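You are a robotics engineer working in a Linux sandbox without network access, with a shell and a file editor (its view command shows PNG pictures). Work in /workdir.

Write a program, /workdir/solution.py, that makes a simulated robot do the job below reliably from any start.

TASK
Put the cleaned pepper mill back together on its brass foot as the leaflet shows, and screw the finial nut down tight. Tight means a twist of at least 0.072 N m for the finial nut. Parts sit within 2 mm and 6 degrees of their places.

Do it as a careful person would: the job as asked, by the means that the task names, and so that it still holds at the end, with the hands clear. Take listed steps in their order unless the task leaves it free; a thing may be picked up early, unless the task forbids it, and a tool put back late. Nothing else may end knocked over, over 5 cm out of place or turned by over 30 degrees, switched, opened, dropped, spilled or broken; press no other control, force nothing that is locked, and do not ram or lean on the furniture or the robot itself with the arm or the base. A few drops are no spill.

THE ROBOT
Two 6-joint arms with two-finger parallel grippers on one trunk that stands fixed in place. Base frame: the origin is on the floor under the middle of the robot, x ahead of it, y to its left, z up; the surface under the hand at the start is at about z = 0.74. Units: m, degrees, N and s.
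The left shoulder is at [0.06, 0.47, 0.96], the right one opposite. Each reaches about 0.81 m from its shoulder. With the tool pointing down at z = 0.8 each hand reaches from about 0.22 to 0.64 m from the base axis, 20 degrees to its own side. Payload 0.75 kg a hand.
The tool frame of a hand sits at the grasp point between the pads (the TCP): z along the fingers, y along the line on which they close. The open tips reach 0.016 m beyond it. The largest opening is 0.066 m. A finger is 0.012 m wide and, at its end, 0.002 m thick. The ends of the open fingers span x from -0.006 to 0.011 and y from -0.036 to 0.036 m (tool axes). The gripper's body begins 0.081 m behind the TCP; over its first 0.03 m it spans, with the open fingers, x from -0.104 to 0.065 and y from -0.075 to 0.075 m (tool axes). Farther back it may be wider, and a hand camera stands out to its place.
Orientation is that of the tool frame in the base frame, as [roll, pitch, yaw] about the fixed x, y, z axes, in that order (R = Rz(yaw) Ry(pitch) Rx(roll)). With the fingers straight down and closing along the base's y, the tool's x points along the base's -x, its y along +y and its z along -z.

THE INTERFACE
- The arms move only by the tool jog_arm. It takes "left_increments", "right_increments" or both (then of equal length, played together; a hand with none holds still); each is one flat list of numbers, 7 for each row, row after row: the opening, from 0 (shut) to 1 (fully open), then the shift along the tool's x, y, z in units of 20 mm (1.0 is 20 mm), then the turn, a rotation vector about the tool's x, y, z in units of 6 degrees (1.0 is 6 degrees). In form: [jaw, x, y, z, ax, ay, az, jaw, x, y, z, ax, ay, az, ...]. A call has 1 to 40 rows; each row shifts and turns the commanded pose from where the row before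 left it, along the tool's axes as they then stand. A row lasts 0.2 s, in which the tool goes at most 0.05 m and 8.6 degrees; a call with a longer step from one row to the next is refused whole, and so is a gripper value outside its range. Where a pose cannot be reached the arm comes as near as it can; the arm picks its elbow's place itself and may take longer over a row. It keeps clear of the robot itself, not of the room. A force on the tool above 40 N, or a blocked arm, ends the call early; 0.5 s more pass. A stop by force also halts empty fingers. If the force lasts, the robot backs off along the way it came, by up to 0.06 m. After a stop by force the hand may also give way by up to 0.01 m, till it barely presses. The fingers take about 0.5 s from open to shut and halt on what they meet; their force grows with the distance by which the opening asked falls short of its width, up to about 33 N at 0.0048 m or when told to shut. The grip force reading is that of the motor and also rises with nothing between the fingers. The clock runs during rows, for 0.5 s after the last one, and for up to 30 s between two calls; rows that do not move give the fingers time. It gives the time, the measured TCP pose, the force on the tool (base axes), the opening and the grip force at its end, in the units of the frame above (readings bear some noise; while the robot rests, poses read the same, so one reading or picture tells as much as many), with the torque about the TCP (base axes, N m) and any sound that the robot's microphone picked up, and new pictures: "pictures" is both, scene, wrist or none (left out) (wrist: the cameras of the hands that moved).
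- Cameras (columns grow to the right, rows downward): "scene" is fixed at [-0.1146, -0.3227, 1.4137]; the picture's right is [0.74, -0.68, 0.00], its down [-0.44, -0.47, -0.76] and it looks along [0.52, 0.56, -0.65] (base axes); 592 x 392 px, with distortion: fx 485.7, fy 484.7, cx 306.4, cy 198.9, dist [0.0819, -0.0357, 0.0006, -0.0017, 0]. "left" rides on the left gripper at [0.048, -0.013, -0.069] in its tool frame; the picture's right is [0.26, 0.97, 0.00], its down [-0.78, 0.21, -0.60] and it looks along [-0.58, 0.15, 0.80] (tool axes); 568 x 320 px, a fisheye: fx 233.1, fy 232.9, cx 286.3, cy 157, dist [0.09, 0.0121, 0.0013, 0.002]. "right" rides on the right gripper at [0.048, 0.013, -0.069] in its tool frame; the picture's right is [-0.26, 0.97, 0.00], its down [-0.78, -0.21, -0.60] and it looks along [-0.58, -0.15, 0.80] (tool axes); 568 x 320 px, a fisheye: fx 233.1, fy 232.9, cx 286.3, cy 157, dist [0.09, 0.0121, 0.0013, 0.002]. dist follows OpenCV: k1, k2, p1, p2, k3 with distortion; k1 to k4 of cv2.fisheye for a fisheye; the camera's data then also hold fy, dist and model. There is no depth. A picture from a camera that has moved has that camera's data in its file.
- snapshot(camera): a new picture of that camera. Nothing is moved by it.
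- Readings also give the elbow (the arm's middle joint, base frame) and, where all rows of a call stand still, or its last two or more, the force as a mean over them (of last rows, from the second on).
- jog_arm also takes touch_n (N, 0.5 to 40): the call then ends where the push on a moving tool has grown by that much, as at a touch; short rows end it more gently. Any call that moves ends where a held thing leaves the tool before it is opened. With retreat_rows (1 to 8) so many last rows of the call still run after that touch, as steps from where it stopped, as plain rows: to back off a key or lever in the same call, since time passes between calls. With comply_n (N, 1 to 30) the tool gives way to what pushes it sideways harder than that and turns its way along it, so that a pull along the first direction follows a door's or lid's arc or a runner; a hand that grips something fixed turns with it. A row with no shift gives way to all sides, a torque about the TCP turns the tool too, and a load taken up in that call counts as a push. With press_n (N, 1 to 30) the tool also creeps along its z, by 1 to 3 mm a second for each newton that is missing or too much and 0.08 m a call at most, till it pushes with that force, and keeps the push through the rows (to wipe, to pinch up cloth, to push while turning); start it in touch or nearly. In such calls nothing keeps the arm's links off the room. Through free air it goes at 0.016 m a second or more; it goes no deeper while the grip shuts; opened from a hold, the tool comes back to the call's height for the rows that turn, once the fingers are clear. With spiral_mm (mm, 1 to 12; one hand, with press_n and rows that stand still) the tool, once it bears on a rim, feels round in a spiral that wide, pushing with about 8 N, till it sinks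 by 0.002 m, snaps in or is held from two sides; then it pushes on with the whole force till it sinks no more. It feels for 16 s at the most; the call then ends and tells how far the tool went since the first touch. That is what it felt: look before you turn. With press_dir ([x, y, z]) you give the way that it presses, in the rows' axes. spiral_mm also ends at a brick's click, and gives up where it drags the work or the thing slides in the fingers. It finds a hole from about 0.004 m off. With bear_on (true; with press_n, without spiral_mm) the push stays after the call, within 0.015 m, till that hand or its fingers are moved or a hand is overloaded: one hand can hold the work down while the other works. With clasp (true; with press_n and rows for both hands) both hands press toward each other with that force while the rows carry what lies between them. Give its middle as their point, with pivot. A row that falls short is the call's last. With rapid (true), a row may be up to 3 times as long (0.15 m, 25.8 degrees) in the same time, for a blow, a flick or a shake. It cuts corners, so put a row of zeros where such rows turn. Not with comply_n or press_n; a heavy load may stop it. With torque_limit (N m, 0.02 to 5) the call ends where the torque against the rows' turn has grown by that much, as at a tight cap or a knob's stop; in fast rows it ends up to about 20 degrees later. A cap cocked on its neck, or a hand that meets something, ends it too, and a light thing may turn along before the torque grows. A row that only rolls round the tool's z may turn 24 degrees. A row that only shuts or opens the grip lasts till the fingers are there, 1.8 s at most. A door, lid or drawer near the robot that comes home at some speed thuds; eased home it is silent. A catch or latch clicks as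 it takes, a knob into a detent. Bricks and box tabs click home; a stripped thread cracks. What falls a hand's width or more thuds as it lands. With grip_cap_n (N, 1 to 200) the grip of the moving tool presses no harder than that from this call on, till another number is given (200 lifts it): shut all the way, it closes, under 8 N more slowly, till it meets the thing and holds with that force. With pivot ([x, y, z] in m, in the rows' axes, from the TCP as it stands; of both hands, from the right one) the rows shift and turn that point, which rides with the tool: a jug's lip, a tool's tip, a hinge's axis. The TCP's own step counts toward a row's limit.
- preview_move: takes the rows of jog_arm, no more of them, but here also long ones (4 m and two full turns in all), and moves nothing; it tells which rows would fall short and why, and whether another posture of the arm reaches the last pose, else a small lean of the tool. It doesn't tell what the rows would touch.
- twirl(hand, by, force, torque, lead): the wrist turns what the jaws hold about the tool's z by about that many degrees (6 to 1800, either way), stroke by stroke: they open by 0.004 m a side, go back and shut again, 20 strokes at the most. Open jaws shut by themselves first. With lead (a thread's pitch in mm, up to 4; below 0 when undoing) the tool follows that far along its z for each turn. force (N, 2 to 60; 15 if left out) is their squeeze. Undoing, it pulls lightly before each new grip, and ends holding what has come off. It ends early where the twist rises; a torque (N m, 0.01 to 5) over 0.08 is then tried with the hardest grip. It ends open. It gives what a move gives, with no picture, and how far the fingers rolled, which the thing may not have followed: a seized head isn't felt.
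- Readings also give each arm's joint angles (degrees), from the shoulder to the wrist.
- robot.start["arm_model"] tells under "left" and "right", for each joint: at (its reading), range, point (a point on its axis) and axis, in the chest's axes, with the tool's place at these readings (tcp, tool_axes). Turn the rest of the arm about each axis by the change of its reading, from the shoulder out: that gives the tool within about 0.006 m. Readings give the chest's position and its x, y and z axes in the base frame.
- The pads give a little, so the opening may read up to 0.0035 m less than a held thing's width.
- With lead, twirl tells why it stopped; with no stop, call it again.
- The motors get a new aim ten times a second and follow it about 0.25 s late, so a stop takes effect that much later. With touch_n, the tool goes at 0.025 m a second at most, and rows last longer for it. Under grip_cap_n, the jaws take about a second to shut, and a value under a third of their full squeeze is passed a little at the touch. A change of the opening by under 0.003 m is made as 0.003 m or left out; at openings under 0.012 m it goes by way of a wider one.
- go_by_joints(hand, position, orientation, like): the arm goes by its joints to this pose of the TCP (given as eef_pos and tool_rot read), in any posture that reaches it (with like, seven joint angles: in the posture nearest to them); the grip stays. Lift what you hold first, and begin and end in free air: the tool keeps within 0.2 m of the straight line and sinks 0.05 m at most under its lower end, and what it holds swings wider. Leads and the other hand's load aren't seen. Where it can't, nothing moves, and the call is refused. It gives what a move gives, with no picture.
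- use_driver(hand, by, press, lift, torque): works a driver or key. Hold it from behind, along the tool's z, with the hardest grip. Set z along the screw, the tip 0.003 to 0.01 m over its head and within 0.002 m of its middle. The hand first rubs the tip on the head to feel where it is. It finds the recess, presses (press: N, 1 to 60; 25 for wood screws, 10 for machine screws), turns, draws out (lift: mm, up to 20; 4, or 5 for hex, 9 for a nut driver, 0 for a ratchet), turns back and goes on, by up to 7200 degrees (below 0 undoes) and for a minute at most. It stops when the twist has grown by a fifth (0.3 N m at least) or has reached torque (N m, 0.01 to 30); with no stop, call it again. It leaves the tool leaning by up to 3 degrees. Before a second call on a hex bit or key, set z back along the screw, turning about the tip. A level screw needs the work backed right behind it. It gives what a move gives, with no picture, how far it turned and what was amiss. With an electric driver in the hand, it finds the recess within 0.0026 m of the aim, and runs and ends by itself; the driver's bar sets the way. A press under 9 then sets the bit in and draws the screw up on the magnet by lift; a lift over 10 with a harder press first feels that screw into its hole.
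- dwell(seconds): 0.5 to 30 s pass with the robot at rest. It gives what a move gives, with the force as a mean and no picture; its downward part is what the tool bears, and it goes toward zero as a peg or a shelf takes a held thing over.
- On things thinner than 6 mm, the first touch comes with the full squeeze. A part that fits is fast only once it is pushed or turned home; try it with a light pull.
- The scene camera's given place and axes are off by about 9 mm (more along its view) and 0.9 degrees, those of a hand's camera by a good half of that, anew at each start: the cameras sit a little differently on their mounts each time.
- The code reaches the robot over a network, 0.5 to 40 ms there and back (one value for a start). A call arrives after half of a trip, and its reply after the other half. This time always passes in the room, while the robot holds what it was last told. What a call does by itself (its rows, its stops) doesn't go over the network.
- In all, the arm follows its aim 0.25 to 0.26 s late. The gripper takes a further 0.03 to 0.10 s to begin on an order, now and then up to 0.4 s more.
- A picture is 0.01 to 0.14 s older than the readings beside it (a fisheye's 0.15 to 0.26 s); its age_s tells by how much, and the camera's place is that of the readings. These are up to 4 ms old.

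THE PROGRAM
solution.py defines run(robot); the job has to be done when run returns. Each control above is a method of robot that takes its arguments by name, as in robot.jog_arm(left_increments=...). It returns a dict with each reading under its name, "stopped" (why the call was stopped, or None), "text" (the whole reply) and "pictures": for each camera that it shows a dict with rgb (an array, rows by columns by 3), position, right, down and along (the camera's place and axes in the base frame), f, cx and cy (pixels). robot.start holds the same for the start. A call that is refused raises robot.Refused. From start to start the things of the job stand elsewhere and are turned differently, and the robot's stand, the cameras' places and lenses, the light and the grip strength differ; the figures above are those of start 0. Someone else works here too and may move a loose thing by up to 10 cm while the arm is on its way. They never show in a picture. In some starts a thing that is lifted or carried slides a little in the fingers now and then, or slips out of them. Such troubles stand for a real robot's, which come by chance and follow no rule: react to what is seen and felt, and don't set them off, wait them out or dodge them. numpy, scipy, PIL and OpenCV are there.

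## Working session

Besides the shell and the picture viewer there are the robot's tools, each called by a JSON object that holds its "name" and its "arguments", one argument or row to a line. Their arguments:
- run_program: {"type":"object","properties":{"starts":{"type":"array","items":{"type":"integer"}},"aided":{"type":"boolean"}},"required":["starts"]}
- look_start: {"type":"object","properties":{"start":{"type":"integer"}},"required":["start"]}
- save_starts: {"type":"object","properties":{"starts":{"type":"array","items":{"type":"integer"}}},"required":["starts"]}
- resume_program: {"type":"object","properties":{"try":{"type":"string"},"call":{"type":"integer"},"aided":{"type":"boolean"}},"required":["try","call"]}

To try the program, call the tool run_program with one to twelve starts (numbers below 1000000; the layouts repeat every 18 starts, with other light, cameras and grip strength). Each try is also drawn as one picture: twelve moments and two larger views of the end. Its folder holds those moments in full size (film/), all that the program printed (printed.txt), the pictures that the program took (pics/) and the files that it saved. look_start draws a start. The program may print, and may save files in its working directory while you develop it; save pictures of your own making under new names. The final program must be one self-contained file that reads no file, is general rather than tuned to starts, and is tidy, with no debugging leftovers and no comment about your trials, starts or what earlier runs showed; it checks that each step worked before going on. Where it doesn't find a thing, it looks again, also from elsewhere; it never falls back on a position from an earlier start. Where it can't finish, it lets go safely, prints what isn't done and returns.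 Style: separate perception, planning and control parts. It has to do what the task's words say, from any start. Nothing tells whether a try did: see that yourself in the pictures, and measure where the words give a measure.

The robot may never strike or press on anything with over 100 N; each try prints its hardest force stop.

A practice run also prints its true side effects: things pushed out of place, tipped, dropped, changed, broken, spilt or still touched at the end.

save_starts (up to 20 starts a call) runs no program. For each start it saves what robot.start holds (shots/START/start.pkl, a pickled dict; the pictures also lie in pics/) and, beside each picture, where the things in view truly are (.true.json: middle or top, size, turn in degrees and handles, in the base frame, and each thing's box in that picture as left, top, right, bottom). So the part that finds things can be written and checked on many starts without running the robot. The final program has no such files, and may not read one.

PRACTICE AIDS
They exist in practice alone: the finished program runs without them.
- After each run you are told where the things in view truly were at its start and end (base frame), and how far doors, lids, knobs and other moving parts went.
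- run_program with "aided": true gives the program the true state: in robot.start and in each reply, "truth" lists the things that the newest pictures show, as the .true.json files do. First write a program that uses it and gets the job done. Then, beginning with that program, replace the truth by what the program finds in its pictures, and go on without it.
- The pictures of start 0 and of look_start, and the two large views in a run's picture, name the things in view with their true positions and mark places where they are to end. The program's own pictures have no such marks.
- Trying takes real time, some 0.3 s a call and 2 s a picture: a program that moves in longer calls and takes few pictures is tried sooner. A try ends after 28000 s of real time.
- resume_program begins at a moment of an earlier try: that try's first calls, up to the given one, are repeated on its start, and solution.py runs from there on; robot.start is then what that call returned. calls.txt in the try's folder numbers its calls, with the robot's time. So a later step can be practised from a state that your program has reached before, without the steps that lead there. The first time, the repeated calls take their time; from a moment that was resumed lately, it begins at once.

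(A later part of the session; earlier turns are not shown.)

```bash
cd /workdir; cat src/d_measure.py src/e_calibration.py src/f_scene.py
```

```text
from c_pictures import *
# =====================================================================
# Perception: finding and measuring parts
# =====================================================================

@dataclass
class Fit:
    """How well a shape at a place explains a picture."""

    shape: object
    place: np.ndarray       # middle of the shape's underside
    strength: float         # mean strength of its edges
    length: float           # of the edges in view, in pixels
    share: float            # of the edges that are in view
    height: float           # mean height of the edges that were seen, over `place`

    @property
    def good(self):
        return self.strength > 0.55 and self.share > 0.7

    @property
    def absent(self):
        return self.strength < 0.3 and self.share > 0.7


def locate(picture, shape, guess, reach, axes=np.eye(2, 3)):
    """Fit an upright shape to a picture's edges, shifting it from a guess along the given axes."""
    pixel = picture.pixel_size(guess + UP * shape.height / 2)
    spacing = max(1.5 * pixel, shape.radius / 10)
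    points, directions = shape.contours(picture.eye - guess, spacing)
    shown = picture.shows(points + guess)
    if shown.sum() < 12:
        return Fit(shape, guess, 0.0, 0.0, 0.0, 0.0)
    points, normals = points[shown], picture.normals(points[shown] + guess, directions[shown])

    def strengths(shifts, blur=0.6, every=1):
        return picture.edge_strength(points[::every] + (guess + shifts @ axes)[:, None], normals[::every], blur)

    shifts = grid(*[np.linspace(-reach, reach, 2 * math.ceil(reach / pixel / 1.5) + 1)] * len(axes))
    shift = shifts[strengths(shifts, 1.0, 1 + len(points) // 70).mean(1).argmax()]
    shift, strength = climb(lambda shifts: strengths(shifts).mean(1), shift, 0.7 * pixel)
    weights = strengths(shift[None])[0] + 1e-6
    height = weights @ points[:, 2] / weights.sum()
    return Fit(shape, guess + shift @ axes, strength, len(points) * spacing / pixel, shown.mean(), height)


def relocate(picture, shape, guess):
    """Like locate, for a thing that should be near the guess but may have been shifted by about its radius."""
    near, far = (locate(picture, shape, guess, reach) for reach in (6 * MM, 8 * MM + 0.8 * shape.radius))
    return far if far.good and far.strength > 1.15 * near.strength else near


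def locate_held(picture, shape, guess):
    """Like locate, for a thing between the fingers, which may have slid down in them."""
    slid = locate(picture, shape, guess, 5 * MM, picture.tool[1].T)
    return slid if (guess - slid.place)[2] > 1.8 * MM else locate(picture, shape, guess, 3 * MM)


def locate_on_shaft(picture, place, part):
    """Fit a part along the shaft of the mill, on which the parts before it sit; the fit's place is that of its underside."""
    *below, outline = mill_shape(PARTS.index(part) + 1).outlines
    place, shape = locate(picture, Shape(below, [outline]), place, 4 * MM).place, Shape([outline], below)
    fits = [locate(picture, shape, place + UP * lift, 4 * MM, UP[None])
            for lift in np.arange(0, SHAFT_TOP + 4 * MM - part.seat, 6 * MM)]
    best = max(fits, key=lambda fit: fit.strength * (1.15 if fit is fits[0] else 1))
    return replace(best, place=best.place + UP * part.seat)


def identify(picture, blobs, shapes):
    """Match blobs to pairs of a part and a shape by colour, size and edges; gives (score, part, fit), each part and place once."""
    matches = []
    for blob, (part, shape) in itertools.product(blobs, shapes):
        oddness = min(norm((blob.colour - colour) / spread) ** 2 for colour, spread in map(MATERIALS.get, shape.materials))
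        oddness += (math.log(blob.radius / np.clip(blob.radius, shape.slimmest + 3 * MM, shape.radius + 3 * MM)) / 0.25) ** 2
        guess = at_height(picture.on_plane(blob.pixel, TABLE + shape.height / 2), TABLE)
        if oddness < 20 and picture.pixel_size(guess) < 1.8 * MM:
            fit = locate(picture, shape, guess, 4 * MM + max(shape.radius, shape.height - shape.radius) / 4)
            if fit.good:
                matches.append(((fit.strength - 0.45) * 10 * (fit.length / 100) ** 0.3 - 0.2 * oddness, part, fit))
    chosen = []
    for score, part, fit in sorted(matches, key=lambda match: -match[0]):
        if score > 0 and all(part is not p and norm(fit.place - f.place) > part.radius + p.radius - 5 * MM for _, p, f in chosen):
            chosen.append((score, part, fit))
    return chosen


def find_lie(pictures, part, guess):
    """The way in which a part lies near a guess, as several pictures show it: gives the part or a Fallen, and its fit."""
    def rate(body):
        fits = [locate(picture, body.shape, guess, 8 * MM) for picture in pictures]
        return np.mean([fit.strength for fit in fits]), body, fits[0]
    return max(map(rate, part.lies()), key=lambda rating: rating[0])[1:]


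def find_mount(pictures):
    """Shift a hand's camera in its model till the fingers lie where these pictures show them."""
    along = np.concatenate([np.linspace(a, b, count) for (a, b), count in zip(FINGER_EDGES, (6, 10, 12))])
    directions = np.repeat(np.diff(FINGER_EDGES, axis=1)[:, 0], (6, 10, 12), axis=0)
    edges = []
    for picture in pictures:
        for side in (-1, 1):
            points = picture.finger(along, side)
            outward = -side * picture.normals(points, picture.finger(along + directions, side) - points)
            edges.append((picture, points, outward))

    def contrast(shifts):
        total = 0
        for picture, points, outward in edges:
            green = picture.tones @ np.float32([-1, 2.2, -1])
            pixels = picture.project(points - (shifts @ picture.tool[1].T)[:, None])
            total = total + np.clip(sample(green, pixels - 2 * outward) - sample(green, pixels + 2 * outward), -0.3, 0.4).mean(1)
        return total

    def sharpness(shifts):
        return sum(picture.edge_strength(points - (shifts @ picture.tool[1].T)[:, None], outward).mean(1)
                   for picture, points, outward in edges) / len(edges)

    shifts = grid(np.arange(-12, 13, 1.2), np.arange(-12, 13, 1.2), np.arange(-16, 17, 2.5)) * MM
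    shift, _ = climb(contrast, shifts[contrast(shifts).argmax()], np.array([0.6, 0.6, 1.2]) * MM, 2)
    return climb(sharpness, shift, np.array([0.3, 0.3, 0.5]) * MM)
from d_measure import *
# =====================================================================
# Perception: calibration of the arms from what they see
# =====================================================================

@dataclass(eq=False)
class Mark:
    """A place where a thing stands or stood."""

    place: np.ndarray


@dataclass
class Sighting:
    hand: str
    q: np.ndarray
    ray: np.ndarray         # toward a point of the thing's axis, in the camera's axes
    height: float           # of that point
    mark: Mark
    error: float            # angle


class Calibration:
    """Bundle adjustment: the arms' errors and the marks' places that best explain all sightings."""

    def __init__(self, models):
        self.models, self.sightings = models, []

    def add(self, picture, fit, mark):
        point = fit.place + UP * fit.height
        ray = (point - picture.eye) @ picture.axes
        error = (0.25 + 1.5 / math.sqrt(fit.length) + (1 - fit.share)) / picture.focal[0]
        self.sightings.append(Sighting(picture.model.hand, picture.q, ray / norm(ray), point[2], mark, error))

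    def solve(self, rounds=3, tolerance=1.5):
        """Sightings that are off by much more than `tolerance` times their error count for little."""
        marks = list(dict.fromkeys(s.mark for s in self.sightings))
        spread = ArmModel.SPREAD
        for _ in range(rounds):
            size = 2 * len(spread) + 2 * len(marks)
            prior = np.r_[np.tile(spread, 2), np.full(2 * len(marks), 0.1)] ** -2
            normal = np.diag(prior)
            gradient = prior * np.r_[self.models["left"].errors, self.models["right"].errors, np.zeros(2 * len(marks))]
            for index, hand in enumerate(HANDS):
                sightings = [s for s in self.sightings if s.hand == hand]
                if not sightings:
                    continue
                misses, by_errors, by_place = self.linearise(self.models[hand], sightings)
                slopes = np.zeros((len(sightings), 3, size))
                slopes[..., index * len(spread):(index + 1) * len(spread)] = by_errors
                for slope, sighting, block in zip(slopes, sightings, by_place):
                    first = 2 * len(spread) + 2 * marks.index(sighting.mark)
                    slope[:, first:first + 2] = block
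                weighted = (slopes / (1 + (misses ** 2).sum(1) / tolerance ** 2)[:, None, None]).reshape(-1, size)
                normal += weighted.T @ slopes.reshape(-1, size)
                gradient += weighted.T @ misses.ravel()
            step = -np.linalg.solve(normal, gradient)
            for hand, change in zip(HANDS, step[:2 * len(spread)].reshape(2, -1)):
                self.models[hand].set_errors(self.models[hand].errors + change)
            for mark, change in zip(marks, step[2 * len(spread):].reshape(-1, 2)):
                mark.place = mark.place + [*change, 0]

    @staticmethod
    def linearise(model, sightings):
        """Misses in units of each sighting's error, and their slopes by the arm's errors and by the mark's place."""
        postures, posture_of = np.unique([s.q for s in sightings], axis=0, return_inverse=True)
        points = np.array([at_height(s.mark.place, s.height) for s in sightings])
        rays, errors = np.array([s.ray for s in sightings]), np.array([[s.error] for s in sightings])
        known = model.errors

        def misses(change=0.0, shift=0.0):
            model.set_errors(known + change)
            eyes, axes = (np.array(values)[posture_of.ravel()] for values in zip(*map(model.camera, postures)))
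            local = np.einsum("ni,nij->nj", points + shift - eyes, axes)
            return (local / np.linalg.norm(local, axis=1, keepdims=True) - rays) / errors

        by_errors = np.stack([misses(change=1e-6 * unit) for unit in np.eye(len(known))], -1)
        by_place = np.stack([misses(shift=1e-6 * unit) for unit in np.eye(2, 3)], -1)
        present = misses()
        return present, (by_errors - present[..., None]) / 1e-6, (by_place - present[..., None]) / 1e-6
from e_calibration import *
# =====================================================================
# Perception: the scene
# =====================================================================

class Scene:
    """What is known of the table: the mat, the leaflet, the loose parts and the mill as far as it is built."""

    CELL = 5 * MM
    LEAFLET_WIDTH, LEAFLET_HEIGHT, LEAFLET_LEAN = 0.42, 0.265, 0.4

    def __init__(self, models):
        self.calibration = Calibration(models)
        self.marks = {}             # of the parts that stand on the mat; the foot's is the mill's
        self.built = 1              # how many parts sit in their places
        self.held = None
        self.fallen = {}            # how the parts lie that aren't upright
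        self.unsure = set()         # parts that may have fallen and haven't been looked at closely since

    def body(self, part):
        return self.fallen.get(part, part)

    def shape(self, part):
        return mill_shape(self.built) if self.body(part) is FOOT else self.body(part).shape

    def shapes(self, part):
        """The shapes in which a part may turn up."""
        if part in self.unsure and (part is not FOOT or self.built == 1):
            return [body.shape for body in part.lies()]
        return [self.shape(part)]

    def place(self, part):
        return self.marks[part].place

    @property
    def loose(self):
        return [part for part in [FOOT] + PARTS[self.built:] if part is not self.held]

    def first_sight(self, pictures):
        """Name the parts and calibrate the arms from pictures of the whole table."""
        shapes = [(part, part.shape) for part in PARTS]
        finds = [(picture, *match) for picture in pictures for match in identify(picture, picture.blobs(), shapes)]
        while finds:
            groups = [[other for other in finds if other[2] is part and norm(other[3].place - fit.place) < 0.04]
                      for _, _, part, fit in finds]
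            group = max(groups, key=lambda group: sum(find[1] for find in group))
            part, mark = group[0][2], Mark(np.median([find[3].place for find in group], axis=0))
            self.marks[part] = mark
            for picture, _, _, fit in group:
                self.calibration.add(picture, fit, mark)
            finds = [find for find in finds if find[2] is not part and norm(find[3].place - mark.place) > part.radius]
        for tolerance in (12, 4, 2):
            self.calibration.solve(3, tolerance)
        for reach in (6 * MM, 3 * MM):
            self.calibration.sightings.clear()
            for picture in pictures:
                picture.settle()
                self.measure(picture, reach)
            self.calibration.solve()
        self.map_table(pictures)

    def measure(self, picture, reach):
        """Fit the parts that should be in a picture; the good fits serve the calibration."""
        fits = {part: locate(picture, self.shape(part), mark.place, reach) for part, mark in self.marks.items()
                if picture.pixel_size(mark.place) < 2 * MM}
        for part, fit in fits.items():
            self.learn(picture, part, fit)
        return fits

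    def learn(self, picture, part, fit):
        if fit.good and part not in self.unsure and part not in self.fallen:
            self.calibration.add(picture, fit, self.marks[part])

    def observe(self, picture):
        """Take in a picture: refine the calibration and follow parts that have been moved or were missing."""
        fits = self.measure(picture, 4 * MM)
        standing = [part for part in self.marks if not (part in fits and fits[part].absent)]
        strange = [blob for blob in picture.blobs() if not any(self.covers(picture, part, blob) for part in standing)]
        unseen = [part for part in self.loose if not (part in fits and fits[part].good)]
        for score, part, fit in identify(picture, strange, [(part, shape) for part in unseen for shape in self.shapes(part)]):
            if fit.share > 0.85 and score > (4 if part in standing else 1.5):
                self.renew(part, fit.place, fit.shape)
                self.learn(picture, part, fit)
        self.calibration.solve(1)
        picture.settle()

    def verify(self, picture, part):
        """Fit a part that should be close by, and follow it if it has been shifted."""
        fit = relocate(picture, self.shape(part), self.place(part))
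        if fit.absent:
            self.lose(part)
        elif fit.good and norm(fit.place - self.place(part)) > 4 * MM:
            self.renew(part, fit.place, fit.shape)
            self.learn(picture, part, fit)
        return fit

    def judge(self, pictures, part):
        """Settle how a part lies from pictures of it."""
        for picture in pictures:
            picture.settle()
        body, fit = find_lie(pictures, part, self.place(part))
        if fit.absent:
            self.lose(part)
            raise Trouble("the %s is not where it seemed to be" % part.name)
        self.renew(part, fit.place, body)
        self.unsure.discard(part)

    def covers(self, picture, part, blob):
        """Whether a blob lies where a part should show."""
        shape = self.shape(part)
        heights = np.arange(0, SHAFT_TOP if self.body(part) is FOOT else shape.height, 4 * MM)
        axis = self.place(part) + heights[:, None] * UP
        distances = np.linalg.norm(picture.project(axis) - blob.pixel, axis=1) * [picture.pixel_size(point) for point in axis]
        return (distances < np.where(heights < shape.height, shape.radius, 0) + 6 * MM).any()

    def renew(self, part, place=None, shape=None):
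        """A part has been touched or moved, so older sightings no longer tell where it is."""
        self.marks[part] = Mark(at_height(self.place(part) if place is None else place, TABLE))
        self.fallen.pop(part, None)
        if isinstance(shape, Fallen):
            self.fallen[part] = shape

    def lose(self, part):
        """A part is nowhere that is known, and may lie any way."""
        self.marks.pop(part, None)
        self.fallen.pop(part, None)
        self.unsure.add(part)

    def map_table(self, pictures):
        """Find the mat's extent and the leaflet, which hides an oblong of it."""
        self.xs, self.ys = (np.arange(low - 0.05, high + 0.05, self.CELL) for low, high in WORK_AREA.T)
        cells = grid(self.xs, self.ys, [TABLE])
        views, hits = np.zeros((2, len(cells)))
        for picture in pictures:
            picture.settle()
            shown = picture.shows(cells)
            views, hits = views + shown, hits + shown * sample(picture.mat.astype(np.float32), picture.project(cells))
        mat = (hits > 0.2 * views + 0.3).reshape(len(self.xs), -1).astype(np.float32)
        half = round(self.LEAFLET_WIDTH / 2 / self.CELL)
        pattern = np.ones((21, 2 * half + 11), np.float32)
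        pattern[10:, 5:-5] = -1
        row, column = np.unravel_index(cv2.filter2D(mat - 0.4, -1, pattern).argmax(), mat.shape)
        self.leaflet = np.array([self.xs[row], self.ys[column]])        # middle of its front edge
        whole = cv2.morphologyEx(mat.astype(np.uint8), cv2.MORPH_CLOSE, np.ones((19, 19), np.uint8), borderValue=0)
        self.margins = cv2.distanceTransform(whole, cv2.DIST_L2, 5) * self.CELL

    def margin(self, point):
        """How far a point lies inside the mat."""
        return self.margins[np.abs(self.xs - point[0]).argmin(), np.abs(self.ys - point[1]).argmin()]
```

```bash
cd /workdir; cat src/g_planning.py src/h_arm.py
```

```text
from f_scene import *
# =====================================================================
# Planning: how to stand at a part, which way to go, where to build
# =====================================================================

TRAVEL_HEIGHT = 0.96
LOWEST_ON_SHAFT = 0.802         # with the tool any lower, the shaft would meet the gripper's body
PAD_MIDDLE = 4 * MM             # tool x
TILTS = (0, 10, -10, 20, -20, 30, -30)      # degrees by which a hand may lean to reach a part
PARKING = {"left": np.array([0.33, 0.50, 1.04]), "right": np.array([0.33, -0.47, 1.04])}

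# Boxes round the gripper's rail, motor, wrist and camera: low and high corners in tool axes (mm).
GRIPPER_BOXES = np.array([[(-24, -80, -105), (24, 80, -76)], [(-118, -24, -142), (-60, 24, -92)],
                          [(-60, -28, -200), (28, 28, -100)], [(24, -28, -100), (65, 28, -55)]]) * MM


@dataclass
class Stance:
    """How a hand stands to take a part or to let it go."""

    hand: str
    point: np.ndarray
    axes: np.ndarray
    spot: np.ndarray        # middle of the part's underside, in tool axes
    room: float = 0.0       # least distance between the gripper and other things
    merit: float = 0.0


def opening(part):
    return min(0.066, max(part.width + 0.018, 0.032))


def gripper_boxes(gap):
    boxes = list(GRIPPER_BOXES)
    for front, back in itertools.pairwise(np.array([16, 8, -2, -14, -28, -44, -76]) * MM):
        taper = min(1, (FINGER_END - back) / 0.06)
        low, high = (-2 * MM - 0.026 * taper, gap / 2, back), (0.01 + 0.018 * taper, gap / 2 + 3 * MM + 0.027 * taper, front)
        boxes += [(low, high), np.sort(np.array([low, high]) * [1, -1, 1], axis=0)]
    return np.array(boxes)


def room(obstacles, boxes, poses):
    """Least distance, up to 0.05 m, between points and boxes that ride on the tool through the poses."""
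    least = 0.05
    for point, axes in poses:
        local = (obstacles - point) @ axes
        local = local[((local > boxes[:, 0].min(0) - least) & (local < boxes[:, 1].max(0) + least)).all(1), None]
        least = np.maximum(boxes[:, 0] - local, local - boxes[:, 1]).max(2).min(initial=least)
    return least


def headroom(point, axes):
    """How far the gripper's body is above the table."""
    return point[2] + (GRIPPER_BOXES * axes[2]).min(1).sum(1).min() - TABLE


def upright_tilt(fallen, axes):
    """The tilt at which a tool holds a part upright that it has taken, with these axes, as it lay."""
    x, _, z = axes.T @ fallen.axes[:, 2]
    return wrap(math.atan2(-x, -z), math.pi if fallen.part.two_sided else 2 * math.pi)


class Planner:
    def __init__(self, scene, models):
        self.scene, self.models = scene, models

    # ----- obstacles and reach

    def obstacles(self, without=None, mill=None, built=None):
        """Points on all that a gripper must keep clear of; the mill may be thought of elsewhere or further built."""
        scene = self.scene
        front, middle = scene.leaflet
        z, y = grid(np.arange(0, scene.LEAFLET_HEIGHT + 0.01, 0.01), np.linspace(-0.5, 0.5, 43) * (scene.LEAFLET_WIDTH + 0.02)).T
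        points = [np.c_[front + scene.LEAFLET_LEAN * z, middle + y, TABLE + z],
                  grid([0.168], np.arange(-0.6, 0.6, 0.015), [0.77, 0.8, 0.825])]
        points += [cylinder(at_height(SHOULDER[hand], 0.83), 0.055, 0.17) for hand in HANDS]
        for part, mark in scene.marks.items():
            body = scene.body(part)
            if body is FOOT and without is not FOOT:
                place = mark.place if mill is None else mill
                points.append(cylinder(place, 4 * MM, SHAFT_TOP))
                points += [cylinder(place, p.radius, p.seat + p.height) for p in PARTS[:built or scene.built]]
            elif part is not without and part not in PARTS[:built or 0]:
                points.append(cylinder(mark.place, body.radius, body.height))
        return np.concatenate(points)

    def above(self, hand, point, axes):
        """Where the tool gets to the travelling height: straight above the point or, at a stretch, further in."""
        model = self.models[hand]
        bearing, distance = model.polar(point)
        for inward in np.arange(0, 0.2, 0.01):
            top = model.from_polar(bearing, distance - inward, max(point[2], TRAVEL_HEIGHT))
            if model.joints(top, axes, 2 * DEG) is not None:
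                return top
        return None

    def way_up(self, hand, point, axes, clear=0.05):
        """Corners of the way from a point straight up by `clear` and on to the travelling height; None if out of reach."""
        corners = [point, point + UP * clear]
        if any(self.models[hand].joints(corner, axes, 3 * DEG) is None for corner in corners):
            return None
        top = self.above(hand, corners[1], axes)
        return None if top is None else corners + [top]

    def way_out(self, hand, point, axes):
        """Corners of a way up from wherever the tool has stopped."""
        for clear in (TABLE + SHAFT_TOP + 0.07 - point[2], 0.05, 0.02, 0):
            corner = point + UP * max(clear, 0)
            top = self.above(hand, corner, axes)
            if top is not None and (clear == 0 or self.models[hand].joints(corner, axes) is not None):
                return [corner, top]
        raise Trouble("the %s arm finds no way up" % hand)

    def builds(self, hand, place):
        """Whether a hand can put parts on a mill at this place."""
        model = self.models[hand]
        axes = tool_axes(model.polar(place)[0])
        return model.polar(place)[1] > 0.28 and model.joints(at_height(place, TRAVEL_HEIGHT), axes, 5 * DEG) is not None

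    def builders(self):
        return [hand for hand in HANDS if FOOT in self.scene.marks and self.builds(hand, self.scene.place(FOOT))]

    # ----- stances

    def stance(self, hand, place, choices, gap, obstacles):
        """The best of some (axes, spot) for standing at a place; None if none is in reach."""
        model, boxes, best = self.models[hand], gripper_boxes(gap), None
        bearing, distance = model.polar(place)
        apart = np.hypot(*(obstacles - place)[:, :2].T)
        for axes, spot in choices:
            way = self.way_up(hand, place - axes @ spot, axes)
            if way is None:
                continue
            points = [*np.linspace(way[0], way[1], 3), *np.linspace(way[1], way[2], 5)[1:]]
            yaw, tilt = yaw_and_tilt(axes)
            free = room(obstacles[apart < 0.22 + 0.1 * abs(tilt)], boxes, [(point, axes) for point in points])
            if abs(tilt) > 31 * DEG:
                free = min(free, headroom(way[0], axes), cdist(model.forearm(model.joints(way[0], axes)), obstacles).min() - 0.04)
            merit = (min(free, 0.008) + 0.3 * min(free, 0.02) - 1.2 * MM * abs(wrap(yaw - bearing)) - 0.008 * abs(tilt)
                     - 0.03 * max(0, distance - 0.5))
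            if best is None or merit > best.merit:
                best = Stance(hand, way[0], axes, spot, free, merit)
        return best

    def yaws(self, hand, place):
        return self.models[hand].polar(place)[0] + np.arange(-165, 166, 15) * DEG

    def grasp(self, part, place, hands, tilts=(0,), obstacles=None):
        """The best stance for taking a part from a place; None if there is no safe one."""
        obstacles = self.obstacles(without=part) if obstacles is None else obstacles
        end = np.array([1 * MM if part is NUT else PAD_MIDDLE, 0, FINGER_END])
        stances = []
        for hand, tilt in itertools.product(hands, np.array(tilts) * DEG):
            spot = end - tool_axes(0, tilt).T @ UP * (part.grip[2] + 3 * MM * abs(math.sin(tilt)))
            choices = [(tool_axes(yaw, tilt), spot) for yaw in self.yaws(hand, place)]
            stances.append(self.stance(hand, place, choices, opening(part), obstacles))
        return max((s for s in stances if s and s.room > 3 * MM), key=lambda s: s.merit, default=None)

    def any_grasp(self, part):
        stance = self.grasp(part, self.scene.place(part), HANDS, TILTS)
        if not stance:
            raise Trouble("no hand can get at the %s" % part.name)
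        return stance

    def fallen_grasp(self, fallen):
        """A stance for taking a fallen part across its waist, leaning so that the hand can then turn it upright."""
        place, obstacles, stances = self.scene.place(fallen.part), self.obstacles(without=fallen.part), []
        for hand, tilt in itertools.product(HANDS, np.array([-35, -25, -12, 0, 12, 25, 35, 45]) * DEG):
            depth = np.clip((fallen.grip[2] - 1.5 * MM - 5 * MM * abs(math.sin(tilt))) / math.cos(tilt), 2 * MM, 10 * MM)
            for yaw in self.yaws(hand, place)[::2] if fallen.inverted else fallen.heading + np.array([0, math.pi]):
                axes = tool_axes(yaw, tilt)
                spot = np.array([PAD_MIDDLE, 0, FINGER_END - depth]) - axes.T @ fallen.grip
                stance = self.stance(hand, place, [(axes, spot)], opening(fallen), obstacles)
                if stance and stance.room > 3 * MM:
                    stances.append(replace(stance, merit=stance.merit - 0.03 * abs(upright_tilt(fallen, axes) - 10 * DEG)))
        if not stances:
            raise Trouble("no hand can get at the %s as it lies" % fallen.name)
        return max(stances, key=lambda stance: stance.merit)

    def righting(self, fallen, held):
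        """A stance that lets a fallen part go as near to upright as the hand can turn it, and as low as it can."""
        part, upright, waist = fallen.part, upright_tilt(fallen, held.axes), held.spot + held.axes.T @ fallen.grip
        options = []
        for tilt in {np.clip(upright, -limit, limit) for limit in np.arange(30, 76, 5) * DEG}:
            axes, level = tool_axes(0, tilt), Fallen(part, abs(upright - tilt), 0).grip[2]
            drop = max(0, 0.012 - headroom(UP * (TABLE + level) - axes @ waist, axes))
            options.append((abs(upright - tilt) / DEG + 0.5 * drop / MM, tilt, waist - axes.T @ UP * (level + drop)))
        obstacles = self.obstacles(without=part)
        for _, tilt, spot in sorted(options, key=lambda option: option[0]):
            for place in self.roomy_places(part, [held.hand], held.point, 0.1)[:25]:
                choices = [(tool_axes(yaw, tilt), spot) for yaw in self.yaws(held.hand, place)]
                stance = self.stance(held.hand, place, choices, opening(fallen), obstacles)
                if stance and stance.room > 0.01:
                    return stance
        raise Trouble("there is no room to stand the %s up" % part.name)

    def setting(self, part, place, held):
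        """The best stance for setting a part down as it is held; None if there is no safe one."""
        tilt = yaw_and_tilt(held.axes)[1]
        choices = [(tool_axes(yaw, tilt), held.spot) for yaw in self.yaws(held.hand, place)]
        best = self.stance(held.hand, place, choices, opening(part), self.obstacles(without=part))
        return best if best and best.room > 5 * MM else None

    def threading(self, hand, part, spot, turns=range(-105, 106, 15)):
        """The tool's pose for a look at the mill past a held part, turned to leave room for putting the part on."""
        place, boxes = self.scene.place(FOOT), gripper_boxes(opening(part))
        obstacles, bearing = self.obstacles(without=FOOT), self.models[hand].polar(place)[0]
        lowest = at_height(place, max(LOWEST_ON_SHAFT, TABLE + part.seat + spot[2]))
        twists = np.linspace(-60, 60, 7) * DEG if part.keyed else [0]
        for aside in np.array([1, 0.5, 0]) * part.radius:
            poses = [(place + UP * (SHAFT_TOP + 0.022) - axes @ (spot + [aside, 0, 0]), axes)
                     for axes in (tool_axes(bearing + turn * DEG) for turn in sorted(turns, key=abs))]
            poses = [pose for pose in poses if self.way_up(hand, *pose, clear=0)]
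            if poses:
                return max(poses, key=lambda pose: min(0.02, room(obstacles, boxes, [(lowest, rot_z(t) @ pose[1]) for t in twists])))
        raise Trouble("the mill is out of the %s arm's reach" % hand)

    def views(self, hand, place, aside, height):
        """Up to three poses, so far aside of a place and above it, from which a hand's camera sees it from different sides."""
        bearing, obstacles, poses = self.models[hand].polar(place)[0], self.obstacles(), []
        for turn in (0, 110, -110, 55, -55, 160, -160):
            stance = self.stance(hand, place, [(tool_axes(bearing + turn * DEG), np.array([-aside, 0, height]))], 0.066, obstacles)
            if stance and stance.room > 0.012:
                poses.append((stance.point, stance.axes))
        return poses[:3]

    # ----- places

    def open_places(self, part, spacing=0.02):
        """Places on the mat where a part could stand, and how far each is from the nearest other thing."""
        scene = self.scene
        places = grid(*[np.arange(low, high, spacing) for low, high in WORK_AREA.T], [TABLE])
        places = places[[scene.margin(place) > part.radius + 0.02 for place in places]]
        apart = [np.linalg.norm(places - mark.place, axis=1) - other.radius - part.radius - 0.03 * (other is FOOT)
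                 for other, mark in scene.marks.items() if other is not part]
        return places, np.min(apart, axis=0, initial=1)

    def foot_move(self):
        """A stance for taking the foot and the place to build at; None if the foot's own place serves best."""
        scene, here = self.scene, self.scene.place(FOOT)
        takers = {part: {hand for hand in HANDS if self.grasp(part, mark.place, [hand], obstacles=self.obstacles(part, here + UP))}
                  for part, mark in scene.marks.items() if part is not FOOT}

        def cost(place):
            hands = {hand for hand in HANDS if self.builds(hand, place)}
            beside_leaflet = abs(place[1] - scene.leaflet[1]) > scene.LEAFLET_WIDTH / 2 + 0.14
            if not hands or place[0] < 0.24 or place[0] > scene.leaflet[0] - 0.06 and not beside_leaflet:
                return math.inf
            crowding = sum(max(0, 0.085 + part.radius - norm(scene.place(part) - place)) for part in takers) / 0.03
            stretch = sum(max(0, self.models[hand].polar(place)[1] - 0.48) for hand in hands) / 0.3
            return sum(not hands & able for able in takers.values()) + crowding + stretch + 2.5 * (place is not here)

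        places, apart = self.open_places(FOOT, 0.01)
        stances = [self.grasp(FOOT, here, [hand], TILTS) for hand in HANDS]
        stances = sorted(filter(None, stances), key=lambda stance: -stance.merit)
        for site in sorted([here, *places[apart > 0.02]], key=cost):
            if cost(site) == math.inf:
                break
            if site is here:
                return None
            for stance in stances:
                setting = self.builds(stance.hand, site) and self.setting(FOOT, site, stance)
                if setting and setting.room > 0.012:
                    return stance, site
        raise Trouble("there is no place to build at")

    def roomy_places(self, part, hands, near, enough):
        """Open places for a part, first those with `enough` room that lie well within the reach of one of the hands."""
        places, apart = self.open_places(part)

        def merit(index):
            distance = min(self.models[hand].polar(places[index])[1] for hand in hands)
            return (min(apart[index], self.scene.margin(places[index]), enough) - 0.3 * max(0, distance - 0.48, 0.3 - distance)
                    - 0.02 * norm(places[index] - near))

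        return places[sorted(np.flatnonzero(apart > 0.015), key=merit, reverse=True)]

    def handover(self, part, held):
        """A stance that sets a held part down where a building hand can take it upright."""
        builders = self.builders() or HANDS
        for place in self.roomy_places(part, builders, held.point, 0.04):
            setting = self.models[held.hand].polar(place)[1] < 0.56 and self.setting(part, place, held)
            again = setting and self.grasp(part, place, builders)
            if again and again.room > 6 * MM:
                return setting
        raise Trouble("there is no room for the %s" % part.name)

    # ----- ways

    def route(self, hand, start, start_axes, goal, axes, load=None):
        """Poses that lead up to the travelling height, round the shoulder and down to the goal.

        load: corners of a box round what is carried, in tool axes
        """
        model, boxes = self.models[hand], gripper_boxes(0.066)
        if load is not None:
            boxes = np.concatenate([boxes, [load]])
        tops = self.above(hand, start, start_axes), self.above(hand, goal, axes)
        if tops[0] is None or tops[1] is None:
            raise Trouble("a place is out of the %s arm's reach" % hand)
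        ends = []
        for top, (yaw, tilt) in zip(tops, map(yaw_and_tilt, (start_axes, axes))):
            bearing, distance = model.polar(top)
            ends.append(np.array([bearing, distance, top[2], wrap(yaw - bearing), tilt]))
        obstacles, ways = self.obstacles(), []
        for tilted, limit in [(1, 1.0), (1, 0.45), (1, 0.35), (0, 0.42)]:
            corners = [ends[0], *[np.minimum(end, [9, limit, 9, 9, 9]) * [1, 1, 1, 1, tilted] for end in ends], ends[1]]
            steps = np.concatenate([np.linspace(a, b, 10) for a, b in itertools.pairwise(corners)])
            poses = [(model.from_polar(*step[:3]), tool_axes(step[0] + step[3], step[4])) for step in steps]
            if all(model.joints(*pose) is not None for pose in poses):
                ways.append((min(0.02, room(obstacles, boxes, poses)), tilted, limit, poses))
        if not ways:
            raise Trouble("no way is open to the %s arm" % hand)
        return max(ways)[-1] + [(goal, axes)]
from g_planning import *
# =====================================================================
# Control: one arm
# =====================================================================

ROLL = np.eye(6)[5]


class Arm:
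    """Moves one arm in the calibrated frame, leading its soft joints by their sag and friction."""

    FULL_GAP = 0.066
    STIFFNESS = 220.0       # of shoulder and elbow, N m per radian

    def __init__(self, robot, hand):
        self.robot, self.hand = robot, hand
        self.read(robot.start)
        camera, (point, axes) = robot.start["pictures"][hand], forward(hand, self.q)
        self.model = ArmModel(hand, axes.T @ (camera["position"] - point),
                              axes.T @ np.column_stack([camera[name] for name in ("right", "down", "along")]))
        self.jaw = 1.0
        self.aim = self.q + self.lag(self.q)[0]
        self.ways = np.zeros(6)     # the direction in which each joint last moved

    # ----- readings

    def call(self, control, **arguments):
        try:
            return getattr(self.robot, control)(**arguments)
        except self.robot.Refused as refusal:
            raise Trouble("the robot has refused a call: %s" % refusal) from None

    def read(self, reply):
        self.reply = reply
        axes = Rotation.from_euler("xyz", reply[self.hand + "_tool_rot"], degrees=True).as_matrix()
        q = inverse(self.hand, np.array(reply[self.hand + "_eef_pos"]), axes)
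        self.q = self.q if q is None else q
        self.gap = reply[self.hand + "_finger_gap"]

    @property
    def pose(self):
        return self.model.tool(self.q)

    def place_of(self, spot, q=None):
        point, axes = self.model.tool(self.q if q is None else q)
        return point + axes @ spot

    def picture(self):
        return Picture(self.call("snapshot", camera=self.hand)["pictures"][self.hand], self.model, self.q, self.gap)

    # ----- commands

    @staticmethod
    def lag(q):
        """By how much the command leads a resting joint: the middle and half the width of its dead band."""
        forearm = FOREARM * math.sin(q[1] + q[2]) + 0.08 * math.sin(q[1] + q[2] + q[4])
        levers = np.array([0, 1.3 * (rot_y(q[1]) @ UPPER_ARM)[0] + forearm, forearm, 0, 0, 0])
        return -2.1 * DEG * levers, (np.array([0.26, 0.05, 0.13, 0.15, 0.15, 0.3]) + 1.35 * np.abs(levers)) * DEG

    def sync(self):
        """In free air, set the robot's command to the aim kept here, from which it slowly drifts."""
        point, axes = forward(self.hand, self.aim)
        angles = Rotation.from_matrix(axes).as_euler("xyz", degrees=True)
        self.read(self.call("go_by_joints", hand=self.hand, position=point.tolist(), orientation=angles.tolist(),
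                            like=[float(angle) for angle in self.reply[self.hand + "_joint angles"]]))

    def rows(self, start, end):
        """Rows of jog_arm that take the command from one set of joint angles to another."""
        (point, axes), (next_point, next_axes) = forward(self.hand, start), forward(self.hand, end)
        shift, turn = axes.T @ (next_point - point) / 0.02, rotation_vector(axes.T @ next_axes) / (6 * DEG)
        if norm(shift) > 2.4 or norm(turn) > (3.9 if np.array_equal(start[:5], end[:5]) else 1.4):
            return self.rows(start, (start + end) / 2) + self.rows((start + end) / 2, end)
        return [[self.jaw, *shift, *turn]]

    def send(self, aims, rest=1, **options):
        """Run the command through these joint angles and rest for some rows; raises Trouble at a stop."""
        aims = [self.aim, *aims]
        rows = [row for pair in itertools.pairwise(aims) for row in self.rows(*pair)] + [[self.jaw] + [0] * 6] * rest
        self.aim = aims[-1]
        for first in range(0, len(rows), 40):
            flat = [float(value) for row in rows[first:first + 40] for value in row]
            self.read(self.call("jog_arm", **{self.hand + "_increments": flat}, pictures="none", **options))
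            if self.reply["stopped"] or "out of reach" in self.reply["text"]:
                self.aim, self.ways = self.q + self.lag(self.q)[0], np.zeros(6)
                raise Trouble("the %s arm stopped: %s" % (self.hand, self.reply["stopped"] or "out of reach"))

    def follow(self, path, rest=1, steady=False):
        """Move the joints along a path; those that it leaves where they are keep their command.

        steady: a joint that goes on as it last went keeps the lead that it has now, which is finer in free air
        """
        sag, friction = self.lag(self.q)
        surplus = steady * np.clip(self.aim - self.q - sag - self.ways * friction, -0.5 * DEG, 0.5 * DEG)
        aims, aim, last = [], self.aim, self.q
        for q in path:
            sag, friction = self.lag(q)
            moves = np.abs(q - last) > 0.05 * DEG
            ways = np.where(moves, np.sign(q - last), self.ways)
            surplus, self.ways = surplus * (ways == self.ways), ways
            aim, last = np.where(moves, q + sag + ways * friction + surplus, aim), np.where(moves, q, last)
            aims.append(aim)
        self.send(aims, rest)

    def relax(self):
        """Stop pushing."""
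        self.ways = np.zeros(6)
        self.send([self.q + self.lag(self.q)[0]])

    def push(self, force):
        """Press straight down on what the tool rests on."""
        sag, friction = self.lag(self.q)
        tool = forward(self.hand, self.q)[0]
        elbow = (rot_y(self.q[1]) @ UPPER_ARM)[0]
        reach = self.model.polar(tool)[1]
        lead = sag + np.array([0, 1, 1, 0, 0, 0]) * friction + np.array([0, reach, reach - elbow, 0, 0, 0]) * force / self.STIFFNESS
        self.send(np.linspace(self.aim, self.q + lead, 5)[1:])

    def roll(self, angle, step=14 * DEG, **options):
        """Roll the wrist to this angle while the arm keeps its push; tells whether a torque limit has stopped it."""
        turn = angle - self.aim[5]
        self.ways[5] = np.sign(turn)
        try:
            self.send(np.linspace(self.aim, self.aim + turn * ROLL, math.ceil(abs(turn) / step) + 1)[1:], **options)
        except Trouble:
            if "torque" not in str(self.reply["stopped"]):
                raise
            return True
        return False

    def grip(self, force):
        self.jaw = 0.0
        self.send([], rest=4, grip_cap_n=force)

    def open(self, gap):
        self.jaw = min(1.0, gap / self.FULL_GAP)
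        self.send([], rest=2)

    # ----- moves

    def joint_path(self, poses, step):
        """Joint angles along straight lines through the poses, in even steps."""
        poses = [self.pose, *poses]
        turns = [rotation_vector(a.T @ b) for (_, a), (_, b) in itertools.pairwise(poses)]
        lengths = [max(norm(b[0] - a[0]) / step, norm(turn) / (6.5 * DEG), 1e-9) for a, b, turn in zip(poses, poses[1:], turns)]
        ends = np.cumsum(lengths)
        path = []
        for reached in np.linspace(0, ends[-1], math.ceil(ends[-1]) + 1)[1:]:
            leg = min(np.searchsorted(ends, reached), len(ends) - 1)
            share = 1 - (ends[leg] - reached) / lengths[leg]
            (point, axes), (next_point, _) = poses[leg:leg + 2]
            path.append(self.model.joints(point + (next_point - point) * share, axes @ rotation(turns[leg] * share), -DEG))
        if any(q is None for q in path):
            raise Trouble("a move leaves the %s arm's reach" % self.hand)
        return path

    def move(self, poses, step=0.03, rest=1):
        self.follow(self.joint_path(poses, step), rest)

    def line(self, point, axes=None, step=0.015, rest=1):
        self.move([(point, self.pose[1] if axes is None else axes)], step, rest)

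    def steered(self, q, target, spot):
        """Joint angles like q whose wrist brings a spot of the tool over the target and keeps the tool's heading."""
        place, axes = self.place_of(spot, q), self.model.tool(q)[1]
        slopes = []
        for nudge in 1e-4 * np.eye(6)[3:]:
            point, turned = self.model.tool(q + nudge)
            slopes.append([*(point + turned @ spot - place)[:2], rotation_vector(turned @ axes.T)[2]])
        return q + np.r_[0, 0, 0, np.linalg.solve(np.transpose(slopes) / 1e-4, [*(target - place)[:2], 0])]

    def trim(self, target, spot, tolerance, tries=4):
        """Bring a spot of the tool over the target by the wrist, whose steps are the finest."""
        for _ in range(tries):
            if norm((target - self.place_of(spot))[:2]) < tolerance:
                break
            self.follow([self.steered(self.q, target, spot)], steady=True)

    def sink(self, target, spot, steady=False):
        """Move a spot of the tool down to the target, steering by the wrist; gives the height that it lacks."""
        point, axes = self.pose
        path = self.joint_path([(point + UP * (target - self.place_of(spot))[2], axes)], 4 * MM)
        self.follow([self.steered(q, target, spot) for q in path], steady=steady)
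        return (self.place_of(spot) - target)[2]

    def wiggle(self, target, spot, radius, twists):
        """Shake a spot of the tool round the target and roll through the twists, while the arm keeps its push."""
        shakes = [radius * np.array([math.cos(2.4 * i), math.sin(2.4 * i), 0]) for i in range(len(twists) - 1)] + [0]
        self.follow([self.steered(self.q + ROLL * twist, target + shake, spot) for twist, shake in zip(twists, shakes)])
```

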